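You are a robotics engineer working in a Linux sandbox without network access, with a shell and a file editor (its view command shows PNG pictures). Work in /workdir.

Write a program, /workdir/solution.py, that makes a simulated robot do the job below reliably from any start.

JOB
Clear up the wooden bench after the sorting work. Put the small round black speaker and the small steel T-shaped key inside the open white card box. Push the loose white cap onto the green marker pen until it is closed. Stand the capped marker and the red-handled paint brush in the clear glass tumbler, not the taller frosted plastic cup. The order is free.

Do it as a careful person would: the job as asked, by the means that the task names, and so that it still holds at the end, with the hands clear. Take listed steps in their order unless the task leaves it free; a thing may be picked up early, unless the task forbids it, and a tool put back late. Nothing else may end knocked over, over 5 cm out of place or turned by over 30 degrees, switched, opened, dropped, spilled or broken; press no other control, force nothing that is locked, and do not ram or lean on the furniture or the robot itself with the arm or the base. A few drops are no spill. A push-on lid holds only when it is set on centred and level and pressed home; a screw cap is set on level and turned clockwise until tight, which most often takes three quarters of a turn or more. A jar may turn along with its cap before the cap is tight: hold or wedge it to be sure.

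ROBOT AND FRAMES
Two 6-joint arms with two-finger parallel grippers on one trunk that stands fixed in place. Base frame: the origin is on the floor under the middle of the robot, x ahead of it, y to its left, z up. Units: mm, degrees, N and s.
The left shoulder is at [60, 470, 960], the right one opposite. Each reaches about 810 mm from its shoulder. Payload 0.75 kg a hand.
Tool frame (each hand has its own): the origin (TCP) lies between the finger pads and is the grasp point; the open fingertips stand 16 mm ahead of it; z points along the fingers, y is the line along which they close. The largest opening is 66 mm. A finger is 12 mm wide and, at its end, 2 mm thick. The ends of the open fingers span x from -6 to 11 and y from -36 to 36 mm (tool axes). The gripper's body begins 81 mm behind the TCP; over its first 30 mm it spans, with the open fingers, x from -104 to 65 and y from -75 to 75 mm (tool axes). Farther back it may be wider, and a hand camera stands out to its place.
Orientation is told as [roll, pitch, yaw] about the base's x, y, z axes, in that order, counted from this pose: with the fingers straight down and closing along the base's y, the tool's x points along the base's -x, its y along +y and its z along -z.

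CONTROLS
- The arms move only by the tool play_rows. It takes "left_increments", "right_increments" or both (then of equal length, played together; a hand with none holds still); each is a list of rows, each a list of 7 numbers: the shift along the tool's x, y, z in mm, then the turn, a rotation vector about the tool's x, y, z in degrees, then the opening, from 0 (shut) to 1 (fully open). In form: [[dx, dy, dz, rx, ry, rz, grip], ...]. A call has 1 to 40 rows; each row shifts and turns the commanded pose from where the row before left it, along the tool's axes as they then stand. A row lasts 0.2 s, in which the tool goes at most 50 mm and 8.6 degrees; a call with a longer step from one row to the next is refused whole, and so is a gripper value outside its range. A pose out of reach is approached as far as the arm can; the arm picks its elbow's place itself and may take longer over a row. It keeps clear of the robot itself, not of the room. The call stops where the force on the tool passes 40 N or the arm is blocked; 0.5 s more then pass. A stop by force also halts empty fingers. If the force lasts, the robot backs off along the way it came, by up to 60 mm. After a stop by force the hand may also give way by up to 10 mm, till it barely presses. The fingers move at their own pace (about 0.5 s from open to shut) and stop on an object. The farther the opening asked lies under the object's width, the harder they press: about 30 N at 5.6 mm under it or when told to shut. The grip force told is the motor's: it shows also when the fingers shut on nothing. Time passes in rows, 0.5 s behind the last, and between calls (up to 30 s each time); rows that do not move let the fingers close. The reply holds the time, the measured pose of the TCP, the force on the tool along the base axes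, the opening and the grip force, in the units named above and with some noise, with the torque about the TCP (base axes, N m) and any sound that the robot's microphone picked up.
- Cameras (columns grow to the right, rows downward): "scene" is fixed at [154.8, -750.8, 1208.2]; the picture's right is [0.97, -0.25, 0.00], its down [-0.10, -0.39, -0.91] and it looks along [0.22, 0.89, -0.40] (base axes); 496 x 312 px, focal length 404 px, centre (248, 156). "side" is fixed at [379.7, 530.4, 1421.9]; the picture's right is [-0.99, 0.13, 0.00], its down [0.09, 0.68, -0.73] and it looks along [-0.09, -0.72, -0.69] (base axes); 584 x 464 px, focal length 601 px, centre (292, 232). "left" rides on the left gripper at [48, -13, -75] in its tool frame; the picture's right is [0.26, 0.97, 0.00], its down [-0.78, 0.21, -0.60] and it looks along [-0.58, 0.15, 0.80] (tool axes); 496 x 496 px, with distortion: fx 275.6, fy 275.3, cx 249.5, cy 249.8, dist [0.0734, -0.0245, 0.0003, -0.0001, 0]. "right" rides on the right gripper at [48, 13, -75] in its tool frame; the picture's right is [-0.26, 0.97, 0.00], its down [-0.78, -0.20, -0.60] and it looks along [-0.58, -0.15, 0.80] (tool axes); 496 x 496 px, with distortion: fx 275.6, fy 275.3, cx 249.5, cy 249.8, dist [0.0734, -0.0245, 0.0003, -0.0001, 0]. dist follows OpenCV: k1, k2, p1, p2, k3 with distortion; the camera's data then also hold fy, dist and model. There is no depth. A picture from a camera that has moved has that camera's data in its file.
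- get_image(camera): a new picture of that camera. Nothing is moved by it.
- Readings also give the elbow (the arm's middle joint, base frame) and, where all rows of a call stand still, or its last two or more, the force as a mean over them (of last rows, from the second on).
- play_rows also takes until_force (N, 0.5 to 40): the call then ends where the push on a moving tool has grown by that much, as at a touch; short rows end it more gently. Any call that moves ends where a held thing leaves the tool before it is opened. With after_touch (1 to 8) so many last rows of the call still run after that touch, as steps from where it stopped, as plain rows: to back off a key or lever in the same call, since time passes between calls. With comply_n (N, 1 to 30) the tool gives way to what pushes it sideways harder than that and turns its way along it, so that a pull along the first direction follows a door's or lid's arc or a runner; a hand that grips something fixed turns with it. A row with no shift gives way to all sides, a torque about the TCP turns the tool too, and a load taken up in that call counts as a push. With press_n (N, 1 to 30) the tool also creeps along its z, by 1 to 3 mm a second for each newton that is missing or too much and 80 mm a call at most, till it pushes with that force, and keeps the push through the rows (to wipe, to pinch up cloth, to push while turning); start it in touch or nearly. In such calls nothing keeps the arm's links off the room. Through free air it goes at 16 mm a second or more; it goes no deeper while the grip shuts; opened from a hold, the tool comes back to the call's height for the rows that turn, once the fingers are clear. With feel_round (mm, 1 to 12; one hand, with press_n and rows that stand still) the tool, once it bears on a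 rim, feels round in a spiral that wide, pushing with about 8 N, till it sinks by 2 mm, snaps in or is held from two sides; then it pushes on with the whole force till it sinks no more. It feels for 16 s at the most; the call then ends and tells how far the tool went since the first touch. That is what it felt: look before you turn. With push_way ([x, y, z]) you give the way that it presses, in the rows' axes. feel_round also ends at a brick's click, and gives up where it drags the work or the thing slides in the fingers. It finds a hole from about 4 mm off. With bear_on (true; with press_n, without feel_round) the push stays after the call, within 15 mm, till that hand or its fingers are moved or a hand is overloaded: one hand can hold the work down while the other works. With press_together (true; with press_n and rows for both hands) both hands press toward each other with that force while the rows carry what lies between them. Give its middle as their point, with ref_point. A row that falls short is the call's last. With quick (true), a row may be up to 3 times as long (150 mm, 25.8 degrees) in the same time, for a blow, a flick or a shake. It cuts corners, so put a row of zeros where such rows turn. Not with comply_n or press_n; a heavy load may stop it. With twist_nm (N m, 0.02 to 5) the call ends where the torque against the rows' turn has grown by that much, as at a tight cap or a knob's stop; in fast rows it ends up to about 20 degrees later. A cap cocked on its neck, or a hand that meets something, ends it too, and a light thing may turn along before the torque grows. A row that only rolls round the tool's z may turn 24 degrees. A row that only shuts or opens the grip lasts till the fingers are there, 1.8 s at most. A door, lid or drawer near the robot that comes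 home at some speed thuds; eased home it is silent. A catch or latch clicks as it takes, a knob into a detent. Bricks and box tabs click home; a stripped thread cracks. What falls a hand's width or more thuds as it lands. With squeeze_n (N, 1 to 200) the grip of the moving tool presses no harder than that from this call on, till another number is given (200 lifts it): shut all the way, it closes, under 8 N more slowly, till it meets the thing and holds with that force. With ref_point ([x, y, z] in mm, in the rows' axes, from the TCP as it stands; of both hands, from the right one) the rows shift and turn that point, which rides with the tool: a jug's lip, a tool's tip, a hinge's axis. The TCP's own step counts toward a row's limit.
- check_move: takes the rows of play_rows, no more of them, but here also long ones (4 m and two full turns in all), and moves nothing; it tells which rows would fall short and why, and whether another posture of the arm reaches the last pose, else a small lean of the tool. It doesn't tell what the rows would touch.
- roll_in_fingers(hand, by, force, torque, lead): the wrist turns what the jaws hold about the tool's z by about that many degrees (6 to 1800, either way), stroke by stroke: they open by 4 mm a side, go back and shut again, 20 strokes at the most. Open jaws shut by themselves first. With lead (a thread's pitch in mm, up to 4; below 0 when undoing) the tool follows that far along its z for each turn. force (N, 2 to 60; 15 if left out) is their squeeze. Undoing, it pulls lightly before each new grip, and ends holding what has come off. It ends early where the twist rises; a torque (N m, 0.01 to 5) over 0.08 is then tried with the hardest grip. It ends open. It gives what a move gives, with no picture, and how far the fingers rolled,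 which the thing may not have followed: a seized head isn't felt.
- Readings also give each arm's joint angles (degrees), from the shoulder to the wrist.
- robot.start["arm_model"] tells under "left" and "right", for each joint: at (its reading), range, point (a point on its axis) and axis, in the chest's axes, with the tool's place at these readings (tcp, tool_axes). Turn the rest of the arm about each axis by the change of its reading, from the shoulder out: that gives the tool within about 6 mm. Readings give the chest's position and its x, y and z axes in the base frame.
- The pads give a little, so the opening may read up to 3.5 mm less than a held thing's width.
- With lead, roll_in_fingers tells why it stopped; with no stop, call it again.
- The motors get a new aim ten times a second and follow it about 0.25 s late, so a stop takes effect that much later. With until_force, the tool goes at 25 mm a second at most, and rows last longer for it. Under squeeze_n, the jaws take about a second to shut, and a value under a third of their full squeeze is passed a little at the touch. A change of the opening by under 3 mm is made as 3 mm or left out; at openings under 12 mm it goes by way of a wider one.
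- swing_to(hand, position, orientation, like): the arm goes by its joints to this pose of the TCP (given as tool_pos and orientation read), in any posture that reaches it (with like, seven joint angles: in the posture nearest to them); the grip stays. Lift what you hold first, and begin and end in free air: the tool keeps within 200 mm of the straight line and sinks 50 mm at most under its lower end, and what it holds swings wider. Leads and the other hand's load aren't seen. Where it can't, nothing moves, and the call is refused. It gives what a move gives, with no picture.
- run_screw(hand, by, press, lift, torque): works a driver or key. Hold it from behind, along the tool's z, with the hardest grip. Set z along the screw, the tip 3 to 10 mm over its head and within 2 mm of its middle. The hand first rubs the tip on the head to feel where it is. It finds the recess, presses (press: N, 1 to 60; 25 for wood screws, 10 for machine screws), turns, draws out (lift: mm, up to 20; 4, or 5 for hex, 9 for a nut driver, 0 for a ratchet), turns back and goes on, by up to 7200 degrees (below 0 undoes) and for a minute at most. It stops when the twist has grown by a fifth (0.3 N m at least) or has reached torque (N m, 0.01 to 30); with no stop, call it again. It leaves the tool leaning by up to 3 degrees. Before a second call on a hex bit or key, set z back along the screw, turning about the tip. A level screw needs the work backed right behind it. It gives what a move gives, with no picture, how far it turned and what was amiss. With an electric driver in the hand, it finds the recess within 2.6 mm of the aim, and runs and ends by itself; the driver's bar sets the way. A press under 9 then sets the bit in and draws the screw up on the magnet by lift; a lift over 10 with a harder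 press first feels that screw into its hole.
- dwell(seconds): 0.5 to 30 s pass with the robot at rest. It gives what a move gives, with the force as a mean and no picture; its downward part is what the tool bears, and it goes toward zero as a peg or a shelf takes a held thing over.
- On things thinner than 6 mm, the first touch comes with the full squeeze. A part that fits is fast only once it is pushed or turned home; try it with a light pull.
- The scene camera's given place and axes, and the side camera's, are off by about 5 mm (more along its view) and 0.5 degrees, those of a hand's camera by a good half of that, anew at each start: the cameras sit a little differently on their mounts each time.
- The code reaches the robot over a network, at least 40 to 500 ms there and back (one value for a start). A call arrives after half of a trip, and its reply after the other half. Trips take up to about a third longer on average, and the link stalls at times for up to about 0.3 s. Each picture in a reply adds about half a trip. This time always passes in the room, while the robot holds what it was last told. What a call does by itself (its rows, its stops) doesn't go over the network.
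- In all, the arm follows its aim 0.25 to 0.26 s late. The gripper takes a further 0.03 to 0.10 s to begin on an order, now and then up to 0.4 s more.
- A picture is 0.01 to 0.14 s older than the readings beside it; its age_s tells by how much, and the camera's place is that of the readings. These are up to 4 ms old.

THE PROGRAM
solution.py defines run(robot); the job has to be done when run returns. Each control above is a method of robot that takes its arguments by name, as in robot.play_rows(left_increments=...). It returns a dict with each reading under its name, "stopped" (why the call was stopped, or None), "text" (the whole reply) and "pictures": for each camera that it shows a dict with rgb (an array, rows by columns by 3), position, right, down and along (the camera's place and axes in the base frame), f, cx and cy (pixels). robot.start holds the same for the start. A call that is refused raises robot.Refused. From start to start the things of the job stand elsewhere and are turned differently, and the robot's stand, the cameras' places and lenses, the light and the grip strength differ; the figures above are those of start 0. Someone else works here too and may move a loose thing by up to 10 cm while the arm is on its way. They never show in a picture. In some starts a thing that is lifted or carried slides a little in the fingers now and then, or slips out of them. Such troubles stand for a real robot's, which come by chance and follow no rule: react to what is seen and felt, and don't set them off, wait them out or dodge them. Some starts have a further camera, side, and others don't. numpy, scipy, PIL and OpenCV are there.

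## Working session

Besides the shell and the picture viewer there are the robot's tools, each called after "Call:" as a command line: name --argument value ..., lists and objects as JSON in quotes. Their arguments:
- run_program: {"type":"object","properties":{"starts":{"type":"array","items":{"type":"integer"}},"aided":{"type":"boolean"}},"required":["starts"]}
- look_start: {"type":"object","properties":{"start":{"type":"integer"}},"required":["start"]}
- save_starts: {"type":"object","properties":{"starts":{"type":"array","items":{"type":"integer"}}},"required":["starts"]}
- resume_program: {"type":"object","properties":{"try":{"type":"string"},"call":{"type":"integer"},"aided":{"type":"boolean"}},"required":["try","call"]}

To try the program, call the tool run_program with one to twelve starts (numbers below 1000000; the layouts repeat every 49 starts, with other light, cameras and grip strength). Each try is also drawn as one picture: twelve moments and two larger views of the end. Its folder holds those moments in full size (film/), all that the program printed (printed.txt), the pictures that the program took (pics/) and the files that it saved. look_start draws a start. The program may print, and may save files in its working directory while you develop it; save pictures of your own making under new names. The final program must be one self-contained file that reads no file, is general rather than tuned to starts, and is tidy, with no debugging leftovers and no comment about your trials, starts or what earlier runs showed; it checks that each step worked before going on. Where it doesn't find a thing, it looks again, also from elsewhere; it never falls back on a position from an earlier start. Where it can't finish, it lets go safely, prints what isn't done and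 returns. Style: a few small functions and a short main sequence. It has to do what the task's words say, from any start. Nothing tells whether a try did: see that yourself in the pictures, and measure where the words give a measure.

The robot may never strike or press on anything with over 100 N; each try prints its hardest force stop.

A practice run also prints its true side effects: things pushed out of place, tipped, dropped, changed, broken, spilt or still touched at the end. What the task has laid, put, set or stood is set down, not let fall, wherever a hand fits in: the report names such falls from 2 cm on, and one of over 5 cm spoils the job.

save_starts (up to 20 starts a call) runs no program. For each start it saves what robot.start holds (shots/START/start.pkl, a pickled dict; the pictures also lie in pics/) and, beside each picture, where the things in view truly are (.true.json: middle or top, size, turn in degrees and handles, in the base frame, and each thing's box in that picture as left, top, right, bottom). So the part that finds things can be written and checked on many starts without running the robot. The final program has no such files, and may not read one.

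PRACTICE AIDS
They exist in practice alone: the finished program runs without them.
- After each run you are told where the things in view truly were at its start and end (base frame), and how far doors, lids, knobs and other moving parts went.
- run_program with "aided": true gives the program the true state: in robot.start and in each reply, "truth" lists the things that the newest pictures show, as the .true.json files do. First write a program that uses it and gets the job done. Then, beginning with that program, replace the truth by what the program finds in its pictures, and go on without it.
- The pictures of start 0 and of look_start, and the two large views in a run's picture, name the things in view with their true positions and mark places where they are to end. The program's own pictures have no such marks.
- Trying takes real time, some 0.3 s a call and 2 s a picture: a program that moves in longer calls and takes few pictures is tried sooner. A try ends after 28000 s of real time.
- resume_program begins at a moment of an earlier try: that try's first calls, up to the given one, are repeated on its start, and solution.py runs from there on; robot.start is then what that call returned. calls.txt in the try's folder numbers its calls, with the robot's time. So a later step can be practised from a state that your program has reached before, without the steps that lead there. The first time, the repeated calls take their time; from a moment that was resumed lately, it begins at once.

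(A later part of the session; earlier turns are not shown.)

```bash
cd /workdir; cat src/a_kin* src/b_arm* src/c_view*
```

```text
import contextlib
import itertools

import cv2
import numpy as np
from scipy import ndimage, optimize, sparse
from scipy.spatial import cKDTree
from scipy.spatial.distance import cdist
from scipy.spatial.transform import Rotation

X, Y, Z = np.eye(3)
UPRIGHT = np.eye(4)
RANDOM = np.random.default_rng(0)


class Trouble(Exception):
    """A step did not work out; cramped is a thing that cannot be taken where it lies."""

    def __init__(self, text, cramped=None):
        super().__init__(text)
        self.cramped = cramped


# ---------------------------------------------------------------- poses (4 x 4, mm, degrees)

def pose(place=(0, 0, 0), axes=np.eye(3)):
    out = UPRIGHT.copy()
    out[:3, :3], out[:3, 3] = axes, place
    return out


def shift(*place):
    return pose(np.ravel(place))


def turn(axis, degrees=1.0):
    return pose(axes=cv2.Rodrigues(np.radians(np.multiply(axis, degrees), dtype=float))[0])


def rotvec(frame):
    return Rotation.from_matrix(frame[:3, :3]).as_rotvec(degrees=True)


def inv(frame):
    return pose(-frame[:3, :3].T @ frame[:3, 3], frame[:3, :3].T)


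def apply(frame, points):
    return np.asarray(points, float) @ frame[:3, :3].T + frame[:3, 3]


def unit(vector):
    return vector / (np.linalg.norm(vector, axis=-1, keepdims=True) + 1e-12)


def gap(a, b):
    """Distance and angle between two poses."""
    cosine = np.clip((np.sum(a[:3, :3] * b[:3, :3]) - 1) / 2, -1, 1)
    return np.linalg.norm(a[:3, 3] - b[:3, 3]), np.degrees(np.arccos(cosine))


def heading_of(frame):
    """Where the frame's z points, as seen from above."""
    return np.degrees(np.arctan2(frame[1, 2], frame[0, 2]))


def twist_of(frame):
    """Where the frame's x points, as seen from above."""
    return np.degrees(np.arctan2(frame[1, 0], frame[0, 0]))


def lean(degrees):
    """A turn by so many degrees about a level axis drawn at random."""
    return turn(turn(Z, RANDOM.uniform(0, 360))[:3, 0], degrees)


# ---------------------------------------------------------------- arm kinematics and shape

UPPER_ARM, FOREARM, WRIST_TO_TCP = np.array([59.55, 0, 300]), 300.0, 199.7
JOINT_LOW = np.array([-120, -98, 36, -150, 15, -165])
JOINT_HIGH = np.array([120, 66, 165, 150, 118, 165])
WELL_BENT = 50  # with a straighter elbow, the joints' friction reads as a large force
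JOINT_SPINS = np.array([np.pad(np.cross(np.eye(3), axis), (0, 1)) for axis in (Z, Y, Y, X, Y, X)])
TO_ELBOW, TO_WRIST = shift(UPPER_ARM) @ turn(Y, -90), shift(FOREARM * X)
TO_TOOL = shift(WRIST_TO_TCP * X) @ turn(Y, 90)
FINGERS_DOWN = turn(Y, 180)
FULL_OPENING, FINGERTIPS = 66.0, 16
CAMERA_PLACE = np.array([48, 0, -75])


def links(q):
    """The elbow's, the wrist's and the tool's frame at these joint angles, from the shoulder."""
    angles = np.radians(q)[:, None, None]
    joints = np.eye(4) + np.sin(angles) * JOINT_SPINS + (1 - np.cos(angles)) * JOINT_SPINS @ JOINT_SPINS
    elbow = joints[0] @ joints[1] @ TO_ELBOW @ joints[2]
    wrist = elbow @ TO_WRIST @ joints[3] @ joints[4]
    return elbow, wrist, wrist @ joints[5] @ TO_TOOL


def joints_for(tool):
    """The elbow-up joint angles that give this tool pose, or None out of reach."""
    wrist = tool[:3, 3] - WRIST_TO_TCP * tool[:3, 2]
    span, upper = np.linalg.norm(wrist), np.linalg.norm(UPPER_ARM)
    if not 50 < span < upper + FOREARM:
        return None
    crank = np.arctan2(UPPER_ARM[0], UPPER_ARM[2])
    lift = np.arccos((upper ** 2 + span ** 2 - FOREARM ** 2) / (2 * upper * span))
    bend = np.arccos((span ** 2 - upper ** 2 - FOREARM ** 2) / (2 * upper * FOREARM))
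    q = np.degrees([np.arctan2(wrist[1], wrist[0]),
                    np.arccos(wrist[2] / span) - lift - crank, bend + crank])
    m = (turn(Z, q[0]) @ turn(Y, q[1] + q[2] - 90)).T @ tool @ turn(Y, -90)
    return np.r_[q, np.degrees([np.arctan2(m[1, 0], -m[2, 0]), np.arccos(np.clip(m[0, 0], -1, 1)),
                                np.arctan2(m[0, 1], m[0, 2])])]


def finger_size(z):
    """A finger's half width and its thickness at that place along the tool."""
    return np.interp(z, [-60, -50, 0, 16], [18, 28, 10, 5.5]), np.interp(z, [-55, -40, -15, 16], [29, 26, 16, 2])


FINGER_BALLS = np.array([[x * (half - thick / 2), y * thick / 2, z, thick / 2]  # x, y, z, radius; shut
                         for z in (14.8, 12, 8, 3, -3, -10, -19, -30, -42, -55, -67)
                         for half, thick in [finger_size(z)] for x in (-1, 0, 1) for y in (-1, 1)])
FINGER_EDGES = np.array([[x * half, y * thick, z] for z in range(16, -60, -2)
                         for half, thick in [finger_size(z)] for x in (-1, 1) for y in (-1, 1)])
PALM_BALLS = np.array([[x, y, -90, 18] for x in (-14, 6) for y in np.linspace(-60, 60, 7)]
                      + [[48, y, -88, 20] for y in (-18, 0, 18)]
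                      + [[-80, y, z, 30] for y in (-10, 10) for z in (-108, -130)]
                      + [[0, 0, z, 42] for z in (-125, -160, -200)])
TRUNK_BALLS = np.array([[150, y, 805, 45] for y in range(-600, 601, 40)]
                       + [[60, y, z, 80] for y in (-470, 470) for z in (870, 950)])


def fingers(opening):
    return FINGER_BALLS + np.sign(FINGER_BALLS) * [0, opening / 2, 0, 0]


def moved(frame, balls):
    return np.column_stack([apply(frame, balls[:, :3]), balls[:, 3]])


def between(balls, others):
    return (cdist(balls[:, :3], others[:, :3]) - balls[:, 3:] - others[:, 3]).min()


# ---------------------------------------------------------------- moving an arm

USUAL_BENCH_HEIGHT = 750


def friction_band(q):
    """How many degrees each joint trails its aim; the shoulder's friction grows with its load."""
    reach = np.linalg.norm(links(q)[1][:2, 3])
    return np.array([0.06, max(0.4, 0.9 + 0.0032 * (reach - 450)), 0.35, 0.06, 0.2, 0.15])


def eased(count):
    return (1 - np.cos(np.pi * np.arange(1, count + 1) / count)) / 2


class Arm:
    """One arm. Its poses are in the bench's frame and have the calibrated errors added.

    errors: the six joints' zeros, the camera's shift and turn, the shoulder's shift and tilt.
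    """

    def __init__(self, robot, name):
        self.robot, self.name = robot, name
        self.shoulder = np.add(robot.start["chest position"], robot.start["arm_model"][name]["point"][1])
        self.stand = shift(0, 0, -USUAL_BENCH_HEIGHT)
        self.set_errors(np.zeros(17))
        self.lead = np.zeros(6)
        self.opening = FULL_OPENING
        self.load = self.other = None
        self.heard, self.failures = "", 0
        self.read(robot.start)

    def base_for(self, errors):
        return self.stand @ shift(self.shoulder + errors[12:15]) @ turn([*errors[15:], 0])

    def set_errors(self, errors):
        self.errors, self.base = errors, self.base_for(errors)

    def read(self, reply):
        spin = Rotation.from_euler("xyz", reply[self.name + "_orientation"], degrees=True)
        q = joints_for(pose(reply[self.name + "_tool_pos"] - self.shoulder, spin.as_matrix()) @ FINGERS_DOWN)
        if q is not None:
            self.read_q = q
        self.width = reply[self.name + "_width"]
        self.heard += str(reply.get("heard", ""))

    @property
    def held_at(self):
        return self.tool @ self.load.hold

    def check_load(self):
        if self.load and self.opening == 0 and self.width < 1.5:
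            raise Trouble(f"the {self.unload().name} slipped out of the {self.name} hand")

    def unload(self):
        thing = self.load
        thing.last_pose, self.load = self.held_at, None
        return thing

    @property
    def q(self):
        return self.read_q + self.errors[:6]

    @property
    def tool(self):
        return self.tool_at(self.q)

    def tool_at(self, q):
        return self.base @ links(q)[2]

    def joints(self, tool):
        return joints_for(inv(self.base) @ tool)

    def solve(self, tool):
        """The joint angles for this tool pose if they are within their ranges, else None."""
        q = self.joints(tool)
        return q if q is not None and (q > JOINT_LOW).all() and (q < JOINT_HIGH).all() else None

    def balls(self, q, opening):
        """Balls that fill the fingers, the palm and the forearm."""
        elbow, wrist, tool = self.base @ links(q)
        forearm = np.linspace([*wrist[:3, 3], 35], [*elbow[:3, 3], 45], 7)
        return np.vstack([moved(tool, fingers(opening)), moved(tool, PALM_BALLS), forearm])

    def load_balls(self, q, radius=0):
        points = apply(self.tool_at(q) @ self.load.hold, self.load.samples) if self.load else np.zeros((0, 3))
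        return np.c_[points, np.full(len(points), radius)]

    def upper_balls(self, q):
        return np.linspace([*self.base[:3, 3], 55], [*(self.base @ links(q)[0])[:3, 3], 50], 6)

    def as_obstacle(self):
        """Balls that fill this arm as it stands, and the trunk."""
        return np.vstack([self.balls(self.q, self.width), self.upper_balls(self.q),
                          moved(self.stand, TRUNK_BALLS)])

    def line(self, start, goal, speed):
        """Joint angles along a straight move at about speed mm a row; None where it is out of reach."""
        length, angle = gap(start, goal)
        spin = rotvec(inv(start) @ goal)
        return [self.joints(shift(s * (goal - start)[:3, 3]) @ start @ turn(spin, s))
                for s in eased(int(1.6 * max(length / speed, angle / 5)) + 1)]

    def arc(self, start, goal):
        """Joint angles along a move by the joints."""
        tools = [links(q)[2] for q in np.linspace(start, goal, 5)]
        length, angle = 4 * np.max([gap(a, b) for a, b in zip(tools, tools[1:])], axis=0)
        return [start + s * (goal - start) for s in eased(int(1.6 * max(length / 32, angle / 6.5)) + 1)]

    def aims_for(self, path):
        """The aims that take the joints along this path, each led by its friction."""
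        stops = np.vstack([self.read_q, np.array(path) - self.errors[:6]])
        aims, lead, band = [self.read_q + self.lead], self.lead, friction_band(path[-1])
        for before, after in zip(stops, stops[1:]):
            lead = np.where(np.abs(after - before) > 0.02, np.sign(after - before) * band, lead)
            aims.append(after + lead)
        return aims + aims[-1:], lead, stops[-2]

    def follow(self, path, other_path=()):
        """Runs along joint angles, the other arm too if it has a path; tells why it stopped."""
        if any(q is None for q in (*path, *other_path)):
            return "out of reach"
        plans = {arm: arm.aims_for(way) for arm, way in ((self, path), (self.other, other_path)) if way}
        stopped = steer({arm: plan[0] for arm, plan in plans.items()})
        for arm, (aims, lead, last_but_one) in plans.items():
            dragged, band = (arm.read_q - last_but_one) * np.sign(lead) > 0.03, friction_band(aims[-1])
            arm.lead = np.where(dragged, lead, np.clip(aims[-1] - arm.read_q, -band, band)) * (not stopped)
        return stopped

    def glide(self, goal, speed):
        """Moves the tool straight to the goal."""
        stopped = self.follow(self.line(self.tool, goal, speed))
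        if stopped:
            raise Trouble(f"the {self.name} hand was stopped: {stopped}")

    def settle(self, goal, tolerance=0.7):
        """Takes up what a move has left over."""
        for _ in range(4):
            off, angle = gap(self.tool, goal)
            if max(off, angle) < tolerance or self.follow([self.joints(goal)]):
                break

    def grip(self, opening):
        self.opening = float(np.clip(opening, 0, FULL_OPENING))
        return steer({self: [self.q] * 6})


def steer(aims):
    """Plays the rows that take each arm's aim through its joint angles; tells why they stopped."""
    rows = {}
    for arm, stops in aims.items():
        tools = [links(q)[2] for q in stops]
        steps = [inv(a) @ b for a, b in zip(tools, tools[1:])]
        grip = min(arm.opening / FULL_OPENING, 1)
        rows[arm.name + "_increments"] = [np.r_[step[:3, 3], rotvec(step), grip].tolist() for step in steps]
    for first in range(0, len(steps), 40):
        try:
            reply = arm.robot.play_rows(**{name: some[first:first + 40] for name, some in rows.items()})
        except arm.robot.Refused as refusal:
            raise Trouble(f"a move was refused: {refusal}") from None
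        arm.read(reply)
        arm.other.read(reply)
        arm.check_load()
        arm.other.check_load()
        if reply["stopped"]:
            return reply["stopped"]


# ---------------------------------------------------------------- pictures and self-calibration

TONE_AXES = np.float32([[1 / 3, 1 / 3, 1 / 3], [1, -1, 0], [0, -1, 1]]).T  # light, red, blue
CALIBRATION_SPREAD = np.array([1, 1, 1, 3, 3, 3, 3, 3, 3, 0.25, 0.25, 0.25, 2, 2, 2, 0.2, 0.2])


class View:
    """A hand camera's picture, placed by its arm's present calibration."""

    def __init__(self, arm, picture):
        self.arm, self.read_q = arm, arm.read_q
        self.rgb = np.ascontiguousarray(picture["rgb"])
        self.tones = cv2.GaussianBlur(np.log(self.rgb + np.float32(12)) @ TONE_AXES, (0, 0), 0.7)
        axes = np.column_stack([picture["right"], picture["down"], picture["along"]])
        read = pose(picture["position"] - arm.shoulder, Rotation.from_matrix(axes).as_matrix())
        self.mount = inv(links(self.read_q)[2]) @ read
        self.focal = np.array([picture["f"], picture.get("fy", picture["f"])])
        self.centre = np.array([picture["cx"], picture["cy"]])
        self.dist = np.array(picture.get("dist", np.zeros(5)), float)
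        self.place()
        own = fingers(arm.width + 1)
        own[:, 1] -= 0.06 * np.sign(own[:, 1]) * np.minimum(own[:, 2], 0)
        balls = np.vstack([moved(arm.tool, own), arm.other.as_obstacle()])
        self.balls = moved(inv(self.camera), balls)
        self.free = self.free_pixels(moved(inv(self.camera), np.vstack([balls, arm.load_balls(arm.q, 6)])))

    def camera_for(self, errors):
        tool = self.arm.base_for(errors) @ links(self.read_q + errors[:6])[2]
        return tool @ shift(errors[6:9]) @ self.mount @ turn(errors[9:12])

    def place(self):
        self.camera = self.camera_for(self.arm.errors)
        self.eye = self.camera[:3, 3]

    def free_pixels(self, balls):
        """A mask of the pixels that show none of these balls."""
        size = self.rgb.shape[1::-1]
        grid = np.stack(np.meshgrid(*(np.arange(0.5, n, 2) for n in size)), -1)
        rays = unit(np.c_[self.undistort(grid), np.ones(grid.size // 2)])
        centres, radii = balls[:, :3], 1.15 * balls[:, 3:] + 1.5
        cones = centres / np.sqrt(np.maximum((centres ** 2).sum(1, keepdims=True) - radii ** 2, 1))
        clear = (np.float32(rays) @ np.float32(cones.T)).max(1) < 1
        return cv2.resize(clear.reshape(grid.shape[:2]).astype(np.uint8), size)

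    def shows(self, points):
        """Whether each point is in the picture with nothing of the robot in front of it."""
        local = apply(inv(self.camera), points)
        centres, radii = self.balls[:, :3], self.balls[:, 3]
        along = unit(local) @ centres.T
        last = np.clip(along, 0, np.linalg.norm(local, axis=1, keepdims=True) - 3)
        hidden = ((centres ** 2).sum(1) - 2 * last * along + last ** 2 < radii ** 2).any(1)
        pixels = self.project(points)
        return ~hidden & ((pixels > 3) & (pixels < np.subtract(self.rgb.shape[1::-1], 4))).all(1)

    def project(self, points):
        """Pixels of these points; far outside the picture for those out of view."""
        local = apply(inv(self.camera), points)
        flat = local[..., :2] / np.maximum(local[..., 2:], 1e-3)
        r2 = np.minimum((flat ** 2).sum(-1, keepdims=True), 2.5)
        pixels = flat * (1 + self.dist[0] * r2 + self.dist[1] * r2 ** 2) * self.focal + self.centre
        return np.clip(pixels, -2000, 2500)

    def sample(self, pixels):
        """The tones at these rows of pixels, and whether each is free."""
        pixels = pixels.astype(np.float32)
        return (cv2.remap(self.tones, pixels, None, cv2.INTER_LINEAR, borderMode=cv2.BORDER_REPLICATE),
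                cv2.remap(self.free, pixels, None, cv2.INTER_NEAREST) > 0)

    def undistort(self, pixels):
        flat = (np.reshape(pixels, (-1, 1, 2)) - self.centre) / self.focal
        return cv2.undistortPoints(flat, np.eye(3), self.dist).reshape(-1, 2)


def features(view):
    grey = cv2.GaussianBlur(cv2.cvtColor(view.rgb, cv2.COLOR_RGB2GRAY), (0, 0), 0.7)
    mask = cv2.erode(view.free, np.ones((9, 9)))
    sift = cv2.SIFT_create(1200, contrastThreshold=0.012, enable_precise_upscale=True)
    points, marks = sift.detectAndCompute(grey, mask)
    if len(points) < 10:
        return np.zeros((2, 2)), np.zeros((2, 128), np.float32)
    return view.undistort([p.pt for p in points]), np.sqrt(marks / marks.sum(1, keepdims=True))


def matches(first, second):
    """Index pairs of the features that two pictures share."""
    apart = 1 - first[1] @ second[1].T
    best, two = apart.argmin(1), np.partition(apart, 1, axis=1)
    mutual = apart.argmin(0)[best] == np.arange(len(best))
    found = np.nonzero(mutual & (two[:, 0] < 0.55 * two[:, 1]))[0]
    if len(found) >= 12:
        _, fits = cv2.findEssentialMat(first[0][found], second[0][best[found]], np.eye(3),
                                       cv2.RANSAC, 0.99, 0.005, 200)
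        if fits is not None and fits.sum() >= 12:
            return np.column_stack([found, best[found]])[fits[:, 0] > 0]
    return np.zeros((0, 2), int)


def sightings(views):
    """For each sighting of a landmark in three or more views: view, landmark, image point."""
    found = [features(view) for view in views]
    first = np.cumsum([0] + [len(f[0]) for f in found])
    pairs = np.vstack([matches(found[i], found[j]) + first[[i, j]]
                       for i, j in itertools.combinations(range(len(views)), 2)])
    graph = sparse.coo_matrix((np.ones(len(pairs)), pairs.T), shape=(first[-1],) * 2)
    mark = sparse.csgraph.connected_components(graph, directed=False)[1]
    seen_in = np.repeat(np.arange(len(views)), np.diff(first))
    distinct = np.bincount(np.unique(np.column_stack([mark, seen_in]), axis=0)[:, 0])
    keep = ((distinct >= 3) & (distinct == np.bincount(mark)))[mark]
    if keep.sum() < 200:
        raise Trouble("the hand cameras see too little to calibrate the arms")
    points = np.vstack([f[0] for f in found])
    return seen_in[keep], np.unique(mark[keep], return_inverse=True)[1], points[keep]


def summed(index, values):
    out = np.zeros((index.max() + 1,) + values.shape[1:])
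    np.add.at(out, index, values)
    return out


def triangulate(cameras, mark, flat):
    rays = unit(np.einsum("nij,nj->ni", cameras[:, :3, :3], np.c_[flat, np.ones(len(flat))]))
    across = 1.001 * np.eye(3) - rays[:, :, None] * rays[:, None]
    aim = across @ (cameras[:, :3, 3] + 400 * rays)[..., None]
    return np.linalg.solve(summed(mark, across), summed(mark, aim))[..., 0]


def camera_motion(view, arms):
    """How the camera shifts and turns (own axes; mm, rad) with each calibration value."""
    out = np.zeros((6, len(arms), len(CALIBRATION_SPREAD)))
    for k, step in enumerate(np.eye(len(CALIBRATION_SPREAD)) * 0.01):
        change = inv(view.camera) @ view.camera_for(view.arm.errors + step)
        spin = (change - change.T)[[2, 0, 1], [1, 2, 0]] / 2
        out[:, arms.index(view.arm), k] = np.r_[change[:3, 3], spin] / 0.01
    return out.reshape(6, -1)


def adjust(arms, views, seen_in, mark, flat, places, tolerance):
    """One robust Gauss-Newton step on the arms' errors and the landmarks; gives the misfits."""
    cameras = np.array([view.camera for view in views])[seen_in]
    local = np.einsum("nji,nj->ni", cameras[:, :3, :3], places[mark] - cameras[:, :3, 3])
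    depth, focal = np.maximum(local[:, 2:], 30), views[0].focal[0]
    miss = (local[:, :2] / depth - flat) * focal
    size = np.where(local[:, 2] > 60, np.linalg.norm(miss, axis=1), 1e3)
    weight = (1 / np.hypot(tolerance, size))[:, None, None]
    by_local = np.concatenate([np.tile(np.eye(2), (len(flat), 1, 1)),
                               -(local[:, :2] / depth)[..., None]], 2) * (focal / depth)[..., None]
    by_local, miss = by_local * weight, miss[..., None] * weight
    by_place = by_local @ cameras[:, :3, :3].transpose(0, 2, 1)
    by_error = np.concatenate([-by_local, np.cross(by_local, local[:, None])], 2)
    by_error = by_error @ np.array([camera_motion(view, arms) for view in views])[seen_in]
    own = np.linalg.inv(summed(mark, by_place.transpose(0, 2, 1) @ by_place) + np.eye(3) / 150 ** 2)
    shared = summed(mark, by_place.transpose(0, 2, 1) @ by_error)
    pull = summed(mark, by_place.transpose(0, 2, 1) @ miss)
    errors = np.concatenate([arm.errors for arm in arms])
    prior = np.tile(4 / CALIBRATION_SPREAD ** 2, len(arms))
    by_error, tied = by_error.reshape(-1, len(errors)), (own @ shared).reshape(-1, len(errors))
    normal = by_error.T @ by_error + np.diag(prior) - tied.T @ shared.reshape(tied.shape)
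    step = -np.linalg.solve(normal, by_error.T @ miss.ravel() + prior * errors - tied.T @ pull.ravel())
    places -= (own @ (pull + (shared @ step)[..., None]))[..., 0]
    for arm, value in zip(arms, (errors + step).reshape(len(arms), -1)):
        arm.set_errors(value)
    for view in views:
        view.place()
    return size


def calibrate(arms, views):
    """Finds the joints' zero errors and the cameras' seats; gives the well-seen landmarks."""
    seen_in, mark, flat = sightings(views)
    for tolerances in ([30, 30, 15, 8, 4], [4, 2, 2, 1, 1, 0.7, 0.7, 0.7]):
        places = triangulate(np.array([view.camera for view in views])[seen_in], mark, flat)
        for tolerance in tolerances:
            misfit = adjust(arms, views, seen_in, mark, flat, places, tolerance)
    if np.median(misfit) > 1.2:
        raise Trouble("the arms' calibration does not fit the pictures")
    rays = unit(places[mark] - np.array([view.eye for view in views])[seen_in])
    count = np.bincount(mark)
    parallax = 1 - np.linalg.norm(summed(mark, rays), axis=1) / count
    return places[(summed(mark, misfit) / count < 1) & (parallax > 0.004)]
```

```bash
cd /workdir; cat src/d_things* src/f_room* src/z_main*
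```

```text
# ---------------------------------------------------------------- the things' shapes

UPSIDE_DOWN, LYING = turn(X, 180), turn(X, 90)
ROUND = np.array([turn(Z, angle)[:2, 0] for angle in range(0, 360, 18)])
SQUARE = np.array([[1, 1], [-1, 1], [-1, -1], [1, -1]])
BEVELLED = np.array([[1, 0.5], [0.8, 1], [-0.8, 1], [-1, 0.5], [-1, -0.5], [-0.8, -1], [0.8, -1], [1, -0.5]])


class Part:
    """A cone or wedge along z between two half sizes; ink says how its outline shows."""

    def __init__(self, ink, low, high, size, top_size=None, ring=ROUND):
        self.ink = ink
        self.rings = np.array([np.c_[ring * half, np.full(len(ring), z)]
                               for z, half in ((low, size), (high, top_size or size))])
        self.corners = self.rings.reshape(-1, 3)

    def skin(self):
        """Points about 3 mm apart on the side walls."""
        def fill(a, b):
            return np.linspace(a, b, int(np.linalg.norm(a - b, axis=-1).max() / 3) + 2)
        return fill(*fill(self.rings, np.roll(self.rings, 1, 1)).swapaxes(0, 1)).reshape(-1, 3)


class Thing:
    """A thing's shape and where it is: pose on the bench, or hold in the frame of a hand."""

    def __init__(self, name, parts, rests, turns=360):
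        self.name, self.parts, self.turns = name, parts, turns
        self.pose = self.hold = self.last_pose = self.taken_from = None
        self.points = np.vstack([part.skin() for part in parts])
        self.half = np.ptp(self.points, axis=0) / 2
        self.centre = self.points.min(0) + self.half
        self.cells = np.rint(self.half / 2).astype(int) + 16
        empty = np.ones(2 * self.cells + 1, bool)
        empty[self.cell_of(self.points - self.centre)] = False
        self.distances = 2 * ndimage.distance_transform_edt(empty)
        self.samples = np.vstack([self.points[::len(self.points) // 60 + 1], *(part.corners for part in parts)])
        rests = [rest @ shift(-self.centre) for rest in rests]
        self.rests = [shift(0, 0, -apply(rest, self.points)[:, 2].min()) @ rest for rest in rests]

    @property
    def middle(self):
        return apply(self.pose, self.centre)

    def foot(self, at):
        """The middle of the thing's lowest part in this pose, at the height of its lowest point."""
        points = apply(at, self.points)
        lowest = points[:, 2].min()
        return np.r_[points[points[:, 2] < lowest + 16, :2].mean(0), lowest]

    def cell_of(self, offsets):
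        return tuple((np.minimum(np.maximum(offsets / 2, -self.cells), self.cells) + self.cells + 0.5).astype(int).T)

    def distance(self, points):
        """How far each point is from the surface, by a table of 2 mm cells around it."""
        offsets = (points - self.pose[:3, 3]) @ self.pose[:3, :3] - self.centre
        beyond = np.maximum(np.abs(offsets) - self.half, 0)
        return np.maximum(self.distances[self.cell_of(offsets)], np.sqrt(np.einsum("ij,ij->i", beyond, beyond)))

    def width(self, along):
        return 2 * self.points[np.abs(self.points[:, 2] - along) < 2, 0].max()


class Vessel(Thing):
    """A thing that takes others in, with the height of its floor.

    inner: a square one's half length and half width, a round one's radius at the floor and the rim.
    """

    def __init__(self, name, parts, turns, floor, inner):
        super().__init__(name, parts, [UPRIGHT], turns)
        self.floor, self.rim, self.inner = floor, self.points[:, 2].max(), np.array(inner)

    def room_left(self, points):
        """The least distance of these points, in the vessel's frame, from its walls; below 0 outside."""
        if self.turns:
            return (self.inner - np.abs(points[:, :2])).min()
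        return (np.interp(points[:, 2], [self.floor, self.rim], self.inner) - np.hypot(*points.T[:2])).min()

    def holds(self, thing):
        if self.pose is None or thing.pose is None:
            return False
        return self.room_left(thing.foot(inv(self.pose) @ thing.pose)[None]) > -2


def make_things():
    barrel = [Part("green", -53.5, -41.5, 8.5), Part("pale", -41.5, 16, 8.5), Part("green", 16, 30.5, 8.5)]
    stations = [(-84, 1.6), (-74, 6.5), (-60, 9.1), (-44, 9.4), (-18, 6.8), (-3, 8.5), (9, 14.6), (14.6, 14.6)]
    handle = [Part("red", low, high, (a, 4), (b, 4), SQUARE) for (low, a), (high, b) in zip(stations, stations[1:])]
    return [
        Thing("marker", barrel + [Part("pale", 33.5, 47.5, 5.4, 3.8), Part("green", 47.5, 54.5, 1.8, 0.9)], [LYING]),
        Thing("brush", handle + [Part("pale", 14.6, 47.4, (15.7, 6.5), ring=BEVELLED),
                                 Part("dark", 47.4, 84, (15.7, 5.5), (18.5, 5), BEVELLED)], [LYING]),
        Vessel("box", [Part("pale", 0, 58.4, (56.3, 36.5), ring=SQUARE),
                       Part("light line", 58.3, 58.3, (55.8, 35.6), ring=SQUARE)], 180, 2, (55, 35)),
        Vessel("tumbler", [Part(None, 0, 92, 29, 37), Part("dark line", 92, 92, 39)], 0, 15, (27, 37)),
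        Thing("cup", [Part("pale", 0, 126, 41, 29), Part(None, 126, 126.1, 29, 1)], [UPRIGHT], 0),
        Thing("speaker", [Part(None, 0, 8, 10.5), Part("dark", 8, 13, 11, 19.5), Part("dark", 13, 15, 20)],
              [UPRIGHT, UPSIDE_DOWN, turn(X, 57), turn(X, -57)], 180),
        Thing("cap", [Part("pale", 0, 36, 8.5), Part("hole", 0, 0, 5.5)], [UPRIGHT, LYING]),
        Thing("key", [Part("steel", -30.5, -6.5, 1.7), Part("steel", -6.5, 24, 2.6, ring=SQUARE),
                      Part("dark", 24, 30, (12.4, 2.7), ring=SQUARE)], [LYING]),
        Thing("capped marker", barrel + [Part("pale", 33.5, 69.5, 8.5)], [LYING, UPRIGHT])]


# ---------------------------------------------------------------- the room and ways through it

CLUTTER_HEIGHT = 30


class Room:
    """The arms, the bench and the things on it.

    The bench's frame has z up from its top and x from its front edge toward the wall.
    """

    def __init__(self, robot):
        self.robot = robot
        self.arms = [Arm(robot, "left"), Arm(robot, "right")]
        self.arms[0].other, self.arms[1].other = self.arms[::-1]
        self.wall = 480.0
        self.survey = []
        self.things = make_things()
        self.lean_zone = Thing("lean zone", [Part(None, 0, 185, 29, 100), Part(None, 185, 185.1, 100, 1)], [UPRIGHT])

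    def __getitem__(self, name):
        return next(thing for thing in self.things if thing.name == name)

    def change_frame(self, frame):
        for arm in self.arms:
            arm.stand = inv(frame) @ arm.stand
            arm.set_errors(arm.errors)
        for view in self.survey:
            view.place()

    def picture(self, arm):
        picture = self.robot.get_image(camera=arm.name)["pictures"][arm.name]
        return View(arm, picture)

    def clearance(self, arm, q, opening=None, touching=()):
        """The least distance from the arm and its load to what it is not meant to touch."""
        balls = arm.balls(q, max(arm.width, arm.opening) if opening is None else opening)
        balls, other = np.vstack([arm.load_balls(q), balls]), arm.other
        centres, radii = balls[:, :3], balls[:, 3]
        low = -len(PALM_BALLS) - 7 if "bench" in touching else 0
        robot = (moved(arm.stand, TRUNK_BALLS) if "other arm" in touching
                 else np.vstack([other.as_obstacle(), other.load_balls(other.q)]))
        return min((self.wall - centres[:, 0] - radii).min(), (centres[:, 2] - radii)[low:].min() - CLUTTER_HEIGHT,
                   between(balls, robot), between(balls[:-7], arm.upper_balls(q)),
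                   *((thing.distance(centres) - radii).min() for thing in self.standing(touching)))

    def route(self, arm, goal):
        """Joint angles to pass through on a free way to the goal; it is tight only near its ends."""
        ends = (arm.tool, self.clearance(arm, arm.q) - 4), (arm.tool_at(goal), max(self.clearance(arm, goal), 0) - 4)

        def spare(q):
            tool = arm.tool_at(q)
            return self.clearance(arm, q) - min(20, *(least + 0.15 * sum(gap(tool, end)) for end, least in ends))

        def free(a, b):
            steps = np.linspace(a, b, int(np.abs((b - a) * [2, 2, 2, 1, 1, 1]).max() / 4) + 2)
            return all(spare(q) > 0 for q in RANDOM.permutation(steps))

        if free(arm.q, goal):
            return [goal]
        trees = [[arm.q]], [[goal]]
        for spread in np.resize(np.geomspace(3, 40, 100), 600):
            via = arm.q + RANDOM.uniform() * (goal - arm.q) + RANDOM.normal(0, spread, 6)
            via = np.clip(via - [0, spread / 2, 0, 0, 0, 0], JOINT_LOW, JOINT_HIGH)
            if via[2] < WELL_BENT or spare(via) < 8:
                continue
            ways = [min(tree, key=lambda way: np.linalg.norm(way[-1] - via)) for tree in trees]
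            joined = [free(way[-1], via) for way in ways]
            if all(joined):
                return ways[0][1:] + [via] + ways[1][::-1]
            for tree, way in itertools.compress(zip(trees, ways), joined):
                tree.append(way + [via])
        raise Trouble(f"the {arm.name} arm finds no free way")

    def travel(self, arm, goal):
        """Takes the arm to these joint angles by a free way."""
        if goal is None:
            raise Trouble(f"a pose is out of the {arm.name} arm's reach")
        stops = [arm.q] + self.route(arm, goal)
        stopped = arm.follow([q for a, b in zip(stops, stops[1:]) for q in arm.arc(a, b)])
        if stopped or gap(arm.tool, arm.tool_at(goal))[0] > 30:
            raise Trouble(f"the {arm.name} arm was stopped on its way: {stopped}")

    def rise(self, arm):
        """Lifts the hand by a little, slanting away from what stands near and keeping the elbow bent."""
        def room_on_way(goal):
            return np.mean([-np.inf if q is None else min(self.clearance(arm, q, touching=["bench"]), 20)
                            + min(q[2], WELL_BENT) for q in arm.line(arm.tool, goal, 12)])

        across = (20, 0) if arm.tool[0, 3] < 60 else (0, 20, -20)
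        arm.glide(max((shift(x, y, 55) @ arm.tool for x in across for y in (0, -20, 20)), key=room_on_way), 12)

    def park(self, arm):
        """Takes the arm out of the way to its own side; a load stays over the bench."""
        side = np.sign(arm.shoulder[1])
        goal = arm.solve(arm.stand @ shift(290, side * 380, 1060) @ FINGERS_DOWN)
        if arm.load:
            goal = nearest(arm, self.viewpoints(arm, [110, side * 230, 0], 110, (0, 25)) or [goal])
        if np.abs(goal - arm.q).max() > 5:
            self.travel(arm, goal)

    def in_sight(self, arm, q, target):
        """Whether the hand's camera has a free line to the target in this posture."""
        line = np.linspace(apply(arm.tool_at(q), CAMERA_PLACE), target, 25)[:-1]
        robot = arm.other.as_obstacle()
        apart = [thing for thing in self.standing() if np.hypot(*(thing.middle - target)[:2]) > 60]
        return ((cdist(line, robot[:, :3]) > robot[:, 3] + 10).all()
                and all(thing.distance(line).min() > 15 for thing in apart))

    def viewpoints(self, arm, target, reach, slant):
        """Free postures in which the fingers point at the target from about that far away."""
        postures = []
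        for farther in np.linspace(0, 300, 600):
            aim = shift(target) @ lean(RANDOM.uniform(*slant) + farther / 15) @ turn(Z, RANDOM.uniform(0, 360))
            q = arm.solve(aim @ FINGERS_DOWN @ shift(0, 0, -reach - max(farther - 60, 0)))
            if (q is not None and q[2] > WELL_BENT and (np.abs(q[[3, 5]]) < 125).all()
                    and self.clearance(arm, q) > 30 and self.in_sight(arm, q, target)):
                postures.append(q)
            if len(postures) == 30:
                break
        return postures

    def holder(self, thing):
        return next((arm for arm in self.arms if arm.load is thing), None)

    def relocate(self, thing, at):
        """Gives the thing a new pose; what it holds has gone along."""
        for each in self.standing([thing]):
            if isinstance(thing, Vessel) and thing.holds(each):
                each.pose = at @ inv(thing.pose) @ each.pose
        thing.pose = at

    def standing(self, but=()):
        """The things that are known to be on the bench."""
        return [thing for thing in (*self.things, self.lean_zone) if thing.pose is not None and thing not in but]


def by_reach(room, *things):
    return sorted(room.arms, key=lambda arm: sum(np.linalg.norm(arm.base[:3, 3] - thing.middle) for thing in things))


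def nearest(arm, postures):
    return postures[cdist(postures, [arm.q]).argmin()]


def survey_view(room, arm, target, reach):
    """Takes a picture of the target from a posture unlike the earlier ones."""
    earlier = [view.read_q for view in room.survey if view.arm is arm] or [arm.q]
    postures = room.viewpoints(arm, target, reach, (5, 30))
    if postures:
        novelty = cdist(postures, earlier).min(1) - 0.25 * cdist(postures, [arm.q])[:, 0]
        room.travel(arm, postures[novelty.argmax()])
        room.survey.append(room.picture(arm))


def bench_frame(marks):
    """The bench's frame and its depth, from the landmarks that lie in its top."""
    heights = marks[np.abs(marks[:, 2] + 40) < 140, 2]
    level = heights[np.argmax((np.abs(heights[:, None] - heights) < 4).sum(1))]
    ones, plane = np.c_[marks[:, :2], np.ones(len(marks))], np.array([0, 0, level])
    for tolerance in (8, 5, 3, 2, 2):
        top = np.abs(ones @ plane - marks[:, 2]) < tolerance
        plane = np.linalg.lstsq(ones[top], marks[top, 2], rcond=None)[0]
    level = shift(0, 0, plane[2]) @ turn(np.degrees([plane[1], -plane[0], 0]))
    flat = apply(inv(level), marks[top])
    flat = flat[cKDTree(flat).query(flat, 4)[0][:, -1] < 45]
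    frames = [turn(Z, angle) for angle in np.arange(-85, 85, 0.25)]
    spans = np.array([np.percentile(flat @ frame[:3, 0], [0.2, 99.8]) for frame in frames])
    best = np.argmin(spans[:, 1] - spans[:, 0])
    return level @ frames[best] @ shift(spans[best, 0] * X), np.ptp(spans[best])


def measure_bench(room):
    frame, room.wall = bench_frame(calibrate(room.arms, room.survey))
    room.change_frame(frame)
    angle, front, back = Chart(room.survey, room.wall).edges()
    room.change_frame(turn(Z, angle) @ shift(front * X))
    room.wall = back - front


def park_both(room):
    for arm in room.arms:
        room.park(arm)


def survey(room):
    """Looks over the bench, and from the pictures calibrates the arms and measures the bench."""
    park_both(room)
    for arm, side in zip(room.arms, (1, -1)):
        for along in (200, 120, 40, 0, 80, 160):
            survey_view(room, arm, [450, side * along, 0], 330)
        room.park(arm)
    measure_bench(room)
    for arm, side in zip(room.arms, (1, -1)):
        for along in (300, 220, 140, 60, -20, -100, 20, 180):
            survey_view(room, arm, [room.wall * RANDOM.uniform(0.25, 0.6), side * along, 0], 230)
        room.park(arm)
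    measure_bench(room)


# ---------------------------------------------------------------- the job

ATTEMPTS = 9


def plan_errand(room, thing, vessel):
    """The hand and grip with which the thing is most easily brought into the vessel."""
    plans = []
    for arm, headings in itertools.product(by_reach(room, thing, vessel), [(181, 360), (0, 180)]):
        with contextlib.suppress(Trouble):
            values, cost = plan_grip(room, arm, thing, headings)
            arm.load, thing.hold = thing, inv(grip_pose(thing, *values)) @ thing.pose
            plans.append((cost + plan_put(room, arm, vessel)[1], arm, values))
        arm.load = None
        if plans and plans[-1][0] < 15:
            break
    if not plans:
        raise Trouble(f"no hand can bring the {thing.name} to the {vessel.name}", thing)
    return min(plans, key=lambda plan: plan[0])[1:]


def stow(room, thing, vessel):
    locate(room, vessel)
    locate(room, thing, vessel)
    if vessel.holds(thing):
        return
    if not room.holder(thing):
        arm, values = plan_errand(room, thing, vessel)
        pick(room, arm, thing, values)
    put(room, room.holder(thing), vessel)
    locate(room, thing, vessel)
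    if not vessel.holds(thing):
        raise Trouble(f"the {thing.name} has not stayed in the {vessel.name}")


def fetch_marker(room, arm, marker):
    """Gets the marker into this hand, by way of the other one if it lies out of reach."""
    if not room.holder(marker):
        try:
            taker, values = arm, plan_grip(room, arm, marker)[0]
        except Trouble:
            if arm.other.load:
                raise
            taker, values = arm.other, plan_grip(room, arm.other, marker, offset=HANDS_APART)[0]
        pick(room, taker, marker, values)
    if not arm.load:
        hand_over(room, arm.other, arm)


def cap_marker(room, marker, cap, capped):
    """Pushes the cap on between the hands, or on the bench if it is too tight for their grip."""
    locate(room, room["tumbler"])
    cap_arm, marker_arm = by_reach(room, room["tumbler"])
    if capped.pose is None and not room.holder(capped):
        locate(room, marker)
        locate(room, cap)
        fetch_marker(room, marker_arm, marker)
        if not cap_arm.load:
            pick(room, cap_arm, cap, plan_grip(room, cap_arm, cap)[0])
        if put_cap_on(room, marker_arm, cap_arm):
            return
    if cap_arm.load:
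        stand_on_tail(room, cap_arm)
    press_from_above(room, cap_arm, capped)


def recover(room, cramped, give_up):
    """Draws low hands up into free air, makes room, and sets down what keeps failing in this grip."""
    for arm in room.arms:
        arm.failures += 1
        with contextlib.suppress(Trouble):
            if room.clearance(arm, arm.q) < 0:
                room.rise(arm)
    for arm in by_reach(room, cramped) if cramped and not give_up else ():
        with contextlib.suppress(Trouble):
            if cramped.pose is not None and not arm.load:
                push_clear(room, arm, cramped)
                break
    for arm in room.arms * 2:
        with contextlib.suppress(Trouble):
            if arm.load and (give_up or arm.failures >= 3):
                lay_down(room, arm)


def persist(room, step, *names):
    """Tries a step several times; tells whether it worked."""
    for attempt in range(ATTEMPTS):
        try:
            step(room, *(room[name] for name in names))
            return True
        except Trouble as trouble:
            note("TROUBLE", trouble)
            print("Trouble:", trouble)
            recover(room, trouble.cramped, give_up=attempt == ATTEMPTS - 1)
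    return False


def take_stock(room):
    survey(room)
    chart = Chart(room.survey, room.wall)
    for thing in room.things:
        if thing.name != "capped marker":
            identify(room, thing, chart)
    save_state(room)


def run(robot):
    room = Room(robot)
    ready = persist(room, take_stock)
    done = {"key in the box": ready and persist(room, stow, "key", "box"),
            "speaker in the box": ready and persist(room, stow, "speaker", "box"),
            "cap on the marker": (capped := ready and persist(room, cap_marker, "marker", "cap", "capped marker")),
            "marker in the tumbler": capped and persist(room, stow, "capped marker", "tumbler"),
            "brush in the tumbler": ready and persist(room, stow, "brush", "tumbler")}
    persist(room, park_both)
    for part in done:
        if not done[part]:
            print("Not done:", part)
```

```bash
cd /workdir; cat src/h_mate*; cat dev/t_key3.py; cat mk.sh mkfinal.sh n.sh
```

```text
# ---------------------------------------------------------------- capping the marker

NECK_END, SEAT_DEPTH = 47.5 * Z, 14
BARREL_GRIP, HANDS_APART, STAND_OFF = 25, 36, shift(0, 0, -55)
STIFFNESS = np.array([150, 250, 280, 60, 150, 1e4])  # of the joints, N m / rad


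def plan_meeting(room, arm, other, relation, back):
    """Tool poses at which the other hand meets what this one holds, turned about its axis at will."""
    thing = arm.load

    def tools(values):
        at = shift(values[:3]) @ turn(Z, values[3]) @ turn(Y, values[4]) @ turn(Z, values[5])
        return at @ inv(thing.hold), at @ turn(Z, values[6]) @ relation

    def cost(values):
        first, second = tools(values)
        total = strain(room, arm, [first], 15) + strain(room, other, [second, second @ back], 15)
        if total < 5000:
            mine, theirs = arm.joints(first), other.joints(second)
            total += 30 * max(0, 15 - between(arm.balls(mine, 30), other.balls(theirs, 30)))
            total += 0.3 * max(0, 95 - min(mine[2], theirs[2])) + 0.1 * max(0, 55 - min(mine[4], theirs[4]))
        total += 0.1 * (max(0, 100 - first[0, 3]) + max(0, 100 - (second @ back)[0, 3]))
        return total + 15 * abs(first[:3, 1] @ second[:3, 1]) + 0.05 * values[2]

    bounds = [(-50, room.wall - 100), (-300, 300), (60, 260), (-180, 180), (20, 90), (-180, 180), (-180, 180)]
    return tools(cheapest(cost, bounds, "bring the hands together")[0])


def bring_together(room, arm, first, second):
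    """Takes this hand to the first pose, and then the other hand to the second."""
    room.park(arm.other)
    room.travel(arm, arm.solve(first))
    room.travel(arm.other, arm.other.solve(second))


def let_go(arm):
    """Leaves the load to the other hand."""
    arm.load = None
    arm.grip(45)
    arm.glide(arm.tool @ STAND_OFF, 10)


def hand_over(room, giver, taker):
    """Passes the marker from one hand to the other in the air."""
    marker, along = giver.load, GRIPS["marker"][0]
    relation = inv(shift(0, 0, 4) @ turn(Y, -90) @ shift(0, 0, -along))
    first, second = plan_meeting(room, giver, taker, relation, STAND_OFF)
    taker.opening = marker.width(along) + PLAY
    bring_together(room, giver, first, second @ STAND_OFF)
    at = fit_load(giver, room.picture(giver))
    try:
        reach_for(taker, at @ inv(first @ marker.hold) @ second)
        close_on(taker, marker, at, along)
    except Trouble:
        let_go(taker)
        raise
    let_go(giver)
    marker.hold = inv(taker.tool) @ fit_load(taker, room.picture(taker))


def neck_in_cap(marker_arm, cap_arm):
    """The end of the marker's neck in the frame of the cap, whose z points inward from its mouth."""
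    return apply(inv(cap_arm.held_at) @ marker_arm.held_at, NECK_END)


def in_line(marker_arm, cap_arm, depth):
    """The pose of the cap's hand that sets the cap on the marker's axis, the neck so deep inside."""
    mouth = marker_arm.held_at @ shift(NECK_END - depth * Z)
    return mouth @ turn(Z, twist_of(inv(mouth) @ cap_arm.held_at)) @ inv(cap_arm.load.hold)


def sight_joint(room, marker_arm, cap_arm, refit):
    """Measures where the neck's end and the cap's mouth are; with refit, also how both lie in the fingers.

    The marker's camera gives the line of sight to each, the cap's camera the distance along it.
    """
    views = {arm: room.picture(arm) for arm in (marker_arm, cap_arm)}
    for arm, point in ((marker_arm, NECK_END), (cap_arm, np.zeros(3))):
        at = fit_load(arm, views[arm]) if refit else arm.held_at
        across = fit(arm.load, at, [views[arm.other]], shift(apply(at, point)), [1.5, 1.5, 1.5, 0, 0, 0])[0]
        first, second = (apply(at if each is arm else across, point) for each in views)
        rays = np.array([first - views[marker_arm].eye, second - views[cap_arm].eye])
        true = first + rays[0] * np.linalg.lstsq(rays.T, second - first, rcond=None)[0][0]
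        note("across", round(np.linalg.norm(true - apply(at, point)), 1))
        arm.load.hold = inv(arm.tool) @ shift(true - apply(at, point)) @ at


def centre_cap(marker_arm, cap_arm):
    """Brings the neck onto the cap's axis by the wrists alone, which stick less than the shoulders."""
    arms = marker_arm, cap_arm
    neck = apply(marker_arm.held_at, NECK_END)
    step = -cap_arm.held_at[:3, :2] @ neck_in_cap(*arms)[:2]
    wrists = [apply(arm.tool, -WRIST_TO_TCP * Z) for arm in arms]
    run = np.vstack([np.cross(np.eye(3), neck - wrists[0]), np.cross(np.eye(3), wrists[1] - neck)]).T
    spins = np.degrees(np.linalg.pinv(run) @ step).reshape(2, 3)
    marker_arm.follow(*([arm.joints(shift(wrist) @ turn(spin) @ shift(-wrist) @ arm.tool)]
                        for arm, wrist, spin in zip(arms, wrists, spins)))


def enter(marker_arm, cap_arm):
    """Feeds the cap over the neck in short steps, centring it in between; tells whether it went on."""
    for _ in range(9):
        for _ in range(2):
            if np.hypot(*neck_in_cap(marker_arm, cap_arm)[:2]) > 0.9:
                centre_cap(marker_arm, cap_arm)
        cap_arm.glide(shift(-4 * cap_arm.held_at[:3, 2]) @ cap_arm.tool, 4)
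        if neck_in_cap(marker_arm, cap_arm)[2] > 4:
            note("enter", neck_in_cap(marker_arm, cap_arm).round(1))
            return True
    return False


def yielding(arm, point, force):
    """How far the soft joints' aims must lead for the hand to push with this force at that point."""
    carried = apply(inv(arm.tool), point)
    runs = [apply(arm.tool_at(arm.q + step), carried) - point for step in np.degrees(np.eye(6) * 0.001)]
    return np.degrees(np.array(runs) @ force / STIFFNESS)


def press_home(ways, point, depth):
    """Pushes at the point, each hand its way, harder and harder till the cap snaps or something slides.

    depth() tells how deep the neck is in the cap. Gives that at the lightest push, and whether it snapped.
    """
    per_newton, listener = {arm: yielding(arm, point, way) for arm, way in ways.items()}, next(iter(ways))
    starts, aims, depths = {arm: arm.q for arm in ways}, {arm: arm.q + arm.lead for arm in ways}, []
    for force in np.arange(10, 36, 2.5):
        before, aims = aims, {arm: starts[arm] + force * per_newton[arm] for arm in ways}
        stopped = steer({arm: [*np.linspace(before[arm], aims[arm], 3), *[aims[arm]] * 3] for arm in ways})
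        depths.append(depth())
        if stopped:
            starts = aims = {arm: arm.q for arm in ways}
        if "snap" in listener.heard or depths[-1] > SEAT_DEPTH + 4:
            break
    note("press", listener.heard, force, np.round(depths, 1), [arm.width for arm in ways])
    steer({arm: np.linspace(aims[arm], arm.q, 8) for arm in ways})
    for arm in ways:
        arm.lead = np.zeros(6)
    return depths[0], "snap" in listener.heard


def take_lengthwise(room, marker_arm, cap_arm):
    """Leaves the cap loose on the neck and moves that hand's grip on to the barrel."""
    cap_arm.load = None
    cap_arm.grip(32)
    at = fit_load(marker_arm, room.picture(marker_arm))
    spin = turn(Z, twist_of(inv(at) @ cap_arm.tool))
    reach_for(cap_arm, at @ spin @ shift(0, 0, BARREL_GRIP) @ UPSIDE_DOWN)
    close_on(cap_arm, room["capped marker"], at, BARREL_GRIP)


def put_cap_on(room, marker_arm, cap_arm):
    """Leaves marker and cap together in the cap's hand; tells whether the cap has snapped home."""
    cap, capped = cap_arm.load, room["capped marker"]
    back = cap.hold @ shift(0, 0, 55) @ inv(cap.hold)
    first, second = plan_meeting(room, marker_arm, cap_arm, shift(NECK_END - SEAT_DEPTH * Z) @ inv(cap.hold), back)
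    bring_together(room, cap_arm, second @ back, first)
    sight_joint(room, marker_arm, cap_arm, refit=True)
    cap_arm.glide(in_line(marker_arm, cap_arm, -15), 6)
    sight_joint(room, marker_arm, cap_arm, refit=False)
    depth, snapped, marker_arm.heard = 0, False, ""
    if enter(marker_arm, cap_arm):
        axis, mouth = cap_arm.held_at[:3, 2:].T
        depth, snapped = press_home({marker_arm: axis, cap_arm: -axis}, mouth,
                                    lambda: neck_in_cap(marker_arm, cap_arm)[2])
    if snapped:
        capped.hold = inv(cap_arm.tool) @ marker_arm.held_at
        cap_arm.load, cap_arm.failures = capped, 0
    elif SEAT_DEPTH - 4 < depth < SEAT_DEPTH + 1 and cap.hold[2, 2] < -0.9:
        take_lengthwise(room, marker_arm, cap_arm)
    else:
        cap_arm.glide(cap_arm.tool @ back, 6)
        raise Trouble("the cap did not go onto the marker")
    capped.taken_from = cap.taken_from
    let_go(marker_arm)
    return snapped


def stand_on_tail(room, arm):
    """Sets the marker, held lengthwise, upright on a free spot of the bench."""
    capped, tail = arm.load, arm.load.points[:, 2].min()
    capped.hold = inv(arm.tool) @ fit_load(arm, room.picture(arm))

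    def tool(x, y, heading, height):
        return shift(x, y, height - tail) @ turn(Z, heading) @ inv(capped.hold)

    def cost(values):
        return (strain(room, arm, [tool(*values, height) for height in (0, 110)], 20, 40, ("bench",))
                + 0.05 * np.hypot(*(values[:2] - capped.taken_from[:2, 3])))

    spot = cheapest(cost, [(60, 160), (-200, 200), (0, 360)], "stand the marker on the bench")[0]
    room.park(arm.other)
    room.travel(arm, arm.solve(tool(*spot, 50)))
    arm.glide(tool(*spot, 6), 8)
    arm.glide(tool(*spot, -2), 3)
    capped.pose, arm.load = shift(*apply(arm.held_at, tail * Z)[:2], -tail), None
    arm.grip(45)
    arm.glide(shift(0, 0, 100) @ arm.tool, 12)


def press_from_above(room, arm, capped):
    """Closes a cap that is too tight for a grip: shut fingertips push on the standing marker."""
    if not is_there(room, capped, room.picture(arm)):
        capped.pose = None
        raise Trouble("the marker has not stayed standing")
    top = apply(capped.pose, capped.points[:, 2].max() * Z)
    touch = shift(top) @ turn(Z, twist_of(arm.tool) + 180) @ FINGERS_DOWN @ shift(0, 0, -FINGERTIPS)
    arm.heard = ""
    arm.grip(0)
    reach_for(arm, touch @ shift(0, 0, -2))
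    note("touch", (inv(touch) @ arm.tool)[:3, 3].round(1))
    snapped = press_home({arm: -Z}, top, lambda: SEAT_DEPTH + touch[2, 3] - arm.tool[2, 3])[1]
    arm.glide(touch @ shift(0, 0, -45), 6)
    arm.grip(45)
    if not snapped:
        raise Trouble("the cap did not snap home")


exec(open('dev/off.py').read())
LAST=[]
def note(*w): LAST[:]=w
if os.environ.get('PATCH'): exec(open(os.environ['PATCH']).read())
R=[]
for run,start,st,er,name,hold,shots in pickle.load(open('/tmp/keyhold.pkl','rb')):
    room=Room(FakeRobot(start))
    for a,e in zip(room.arms,er): a.stand=st;a.set_errors(e)
    arm=room.arms[name=='right'];k=arm.load=room['key'];k.hold=hold;row=[]
    for reply,pic in shots:
        for a in room.arms: a.read(reply)
        try: h=inv(arm.tool)@fit_load(arm,View(arm,pic))
        except Trouble: h=k.hold;LAST[:]=[0,0,0]
        row+=[LAST[2],*gap(h,k.hold)];k.hold=h
    R.append(row)
R=np.array(R);print(np.percentile(R,[0,10,50,90,100],axis=0).T.round(2))
#!/bin/sh
cat src/*.py "$@" dev/logger.py > solution.py
#!/bin/sh
cat src/*.py | grep -v '^ *note(\|^ *save_state(' > solution.py
#!/bin/sh
# n.sh run_start [pattern]
r=runs/$(echo $1 | sed 's/_/_start/'); grep -v 'take the\|put the\| id [a-z]* \[\]' $r/notes.txt | grep "${2:-.}" | sed 's/  */ /g; s/\[ /[/g; s/\. / /g; s/\.\]/]/g' | cut -c1-170 | awk '{if($1==p){$1="";printf "%s;",$0}else{printf " |%s;",$0;p=$1}}'; echo
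```

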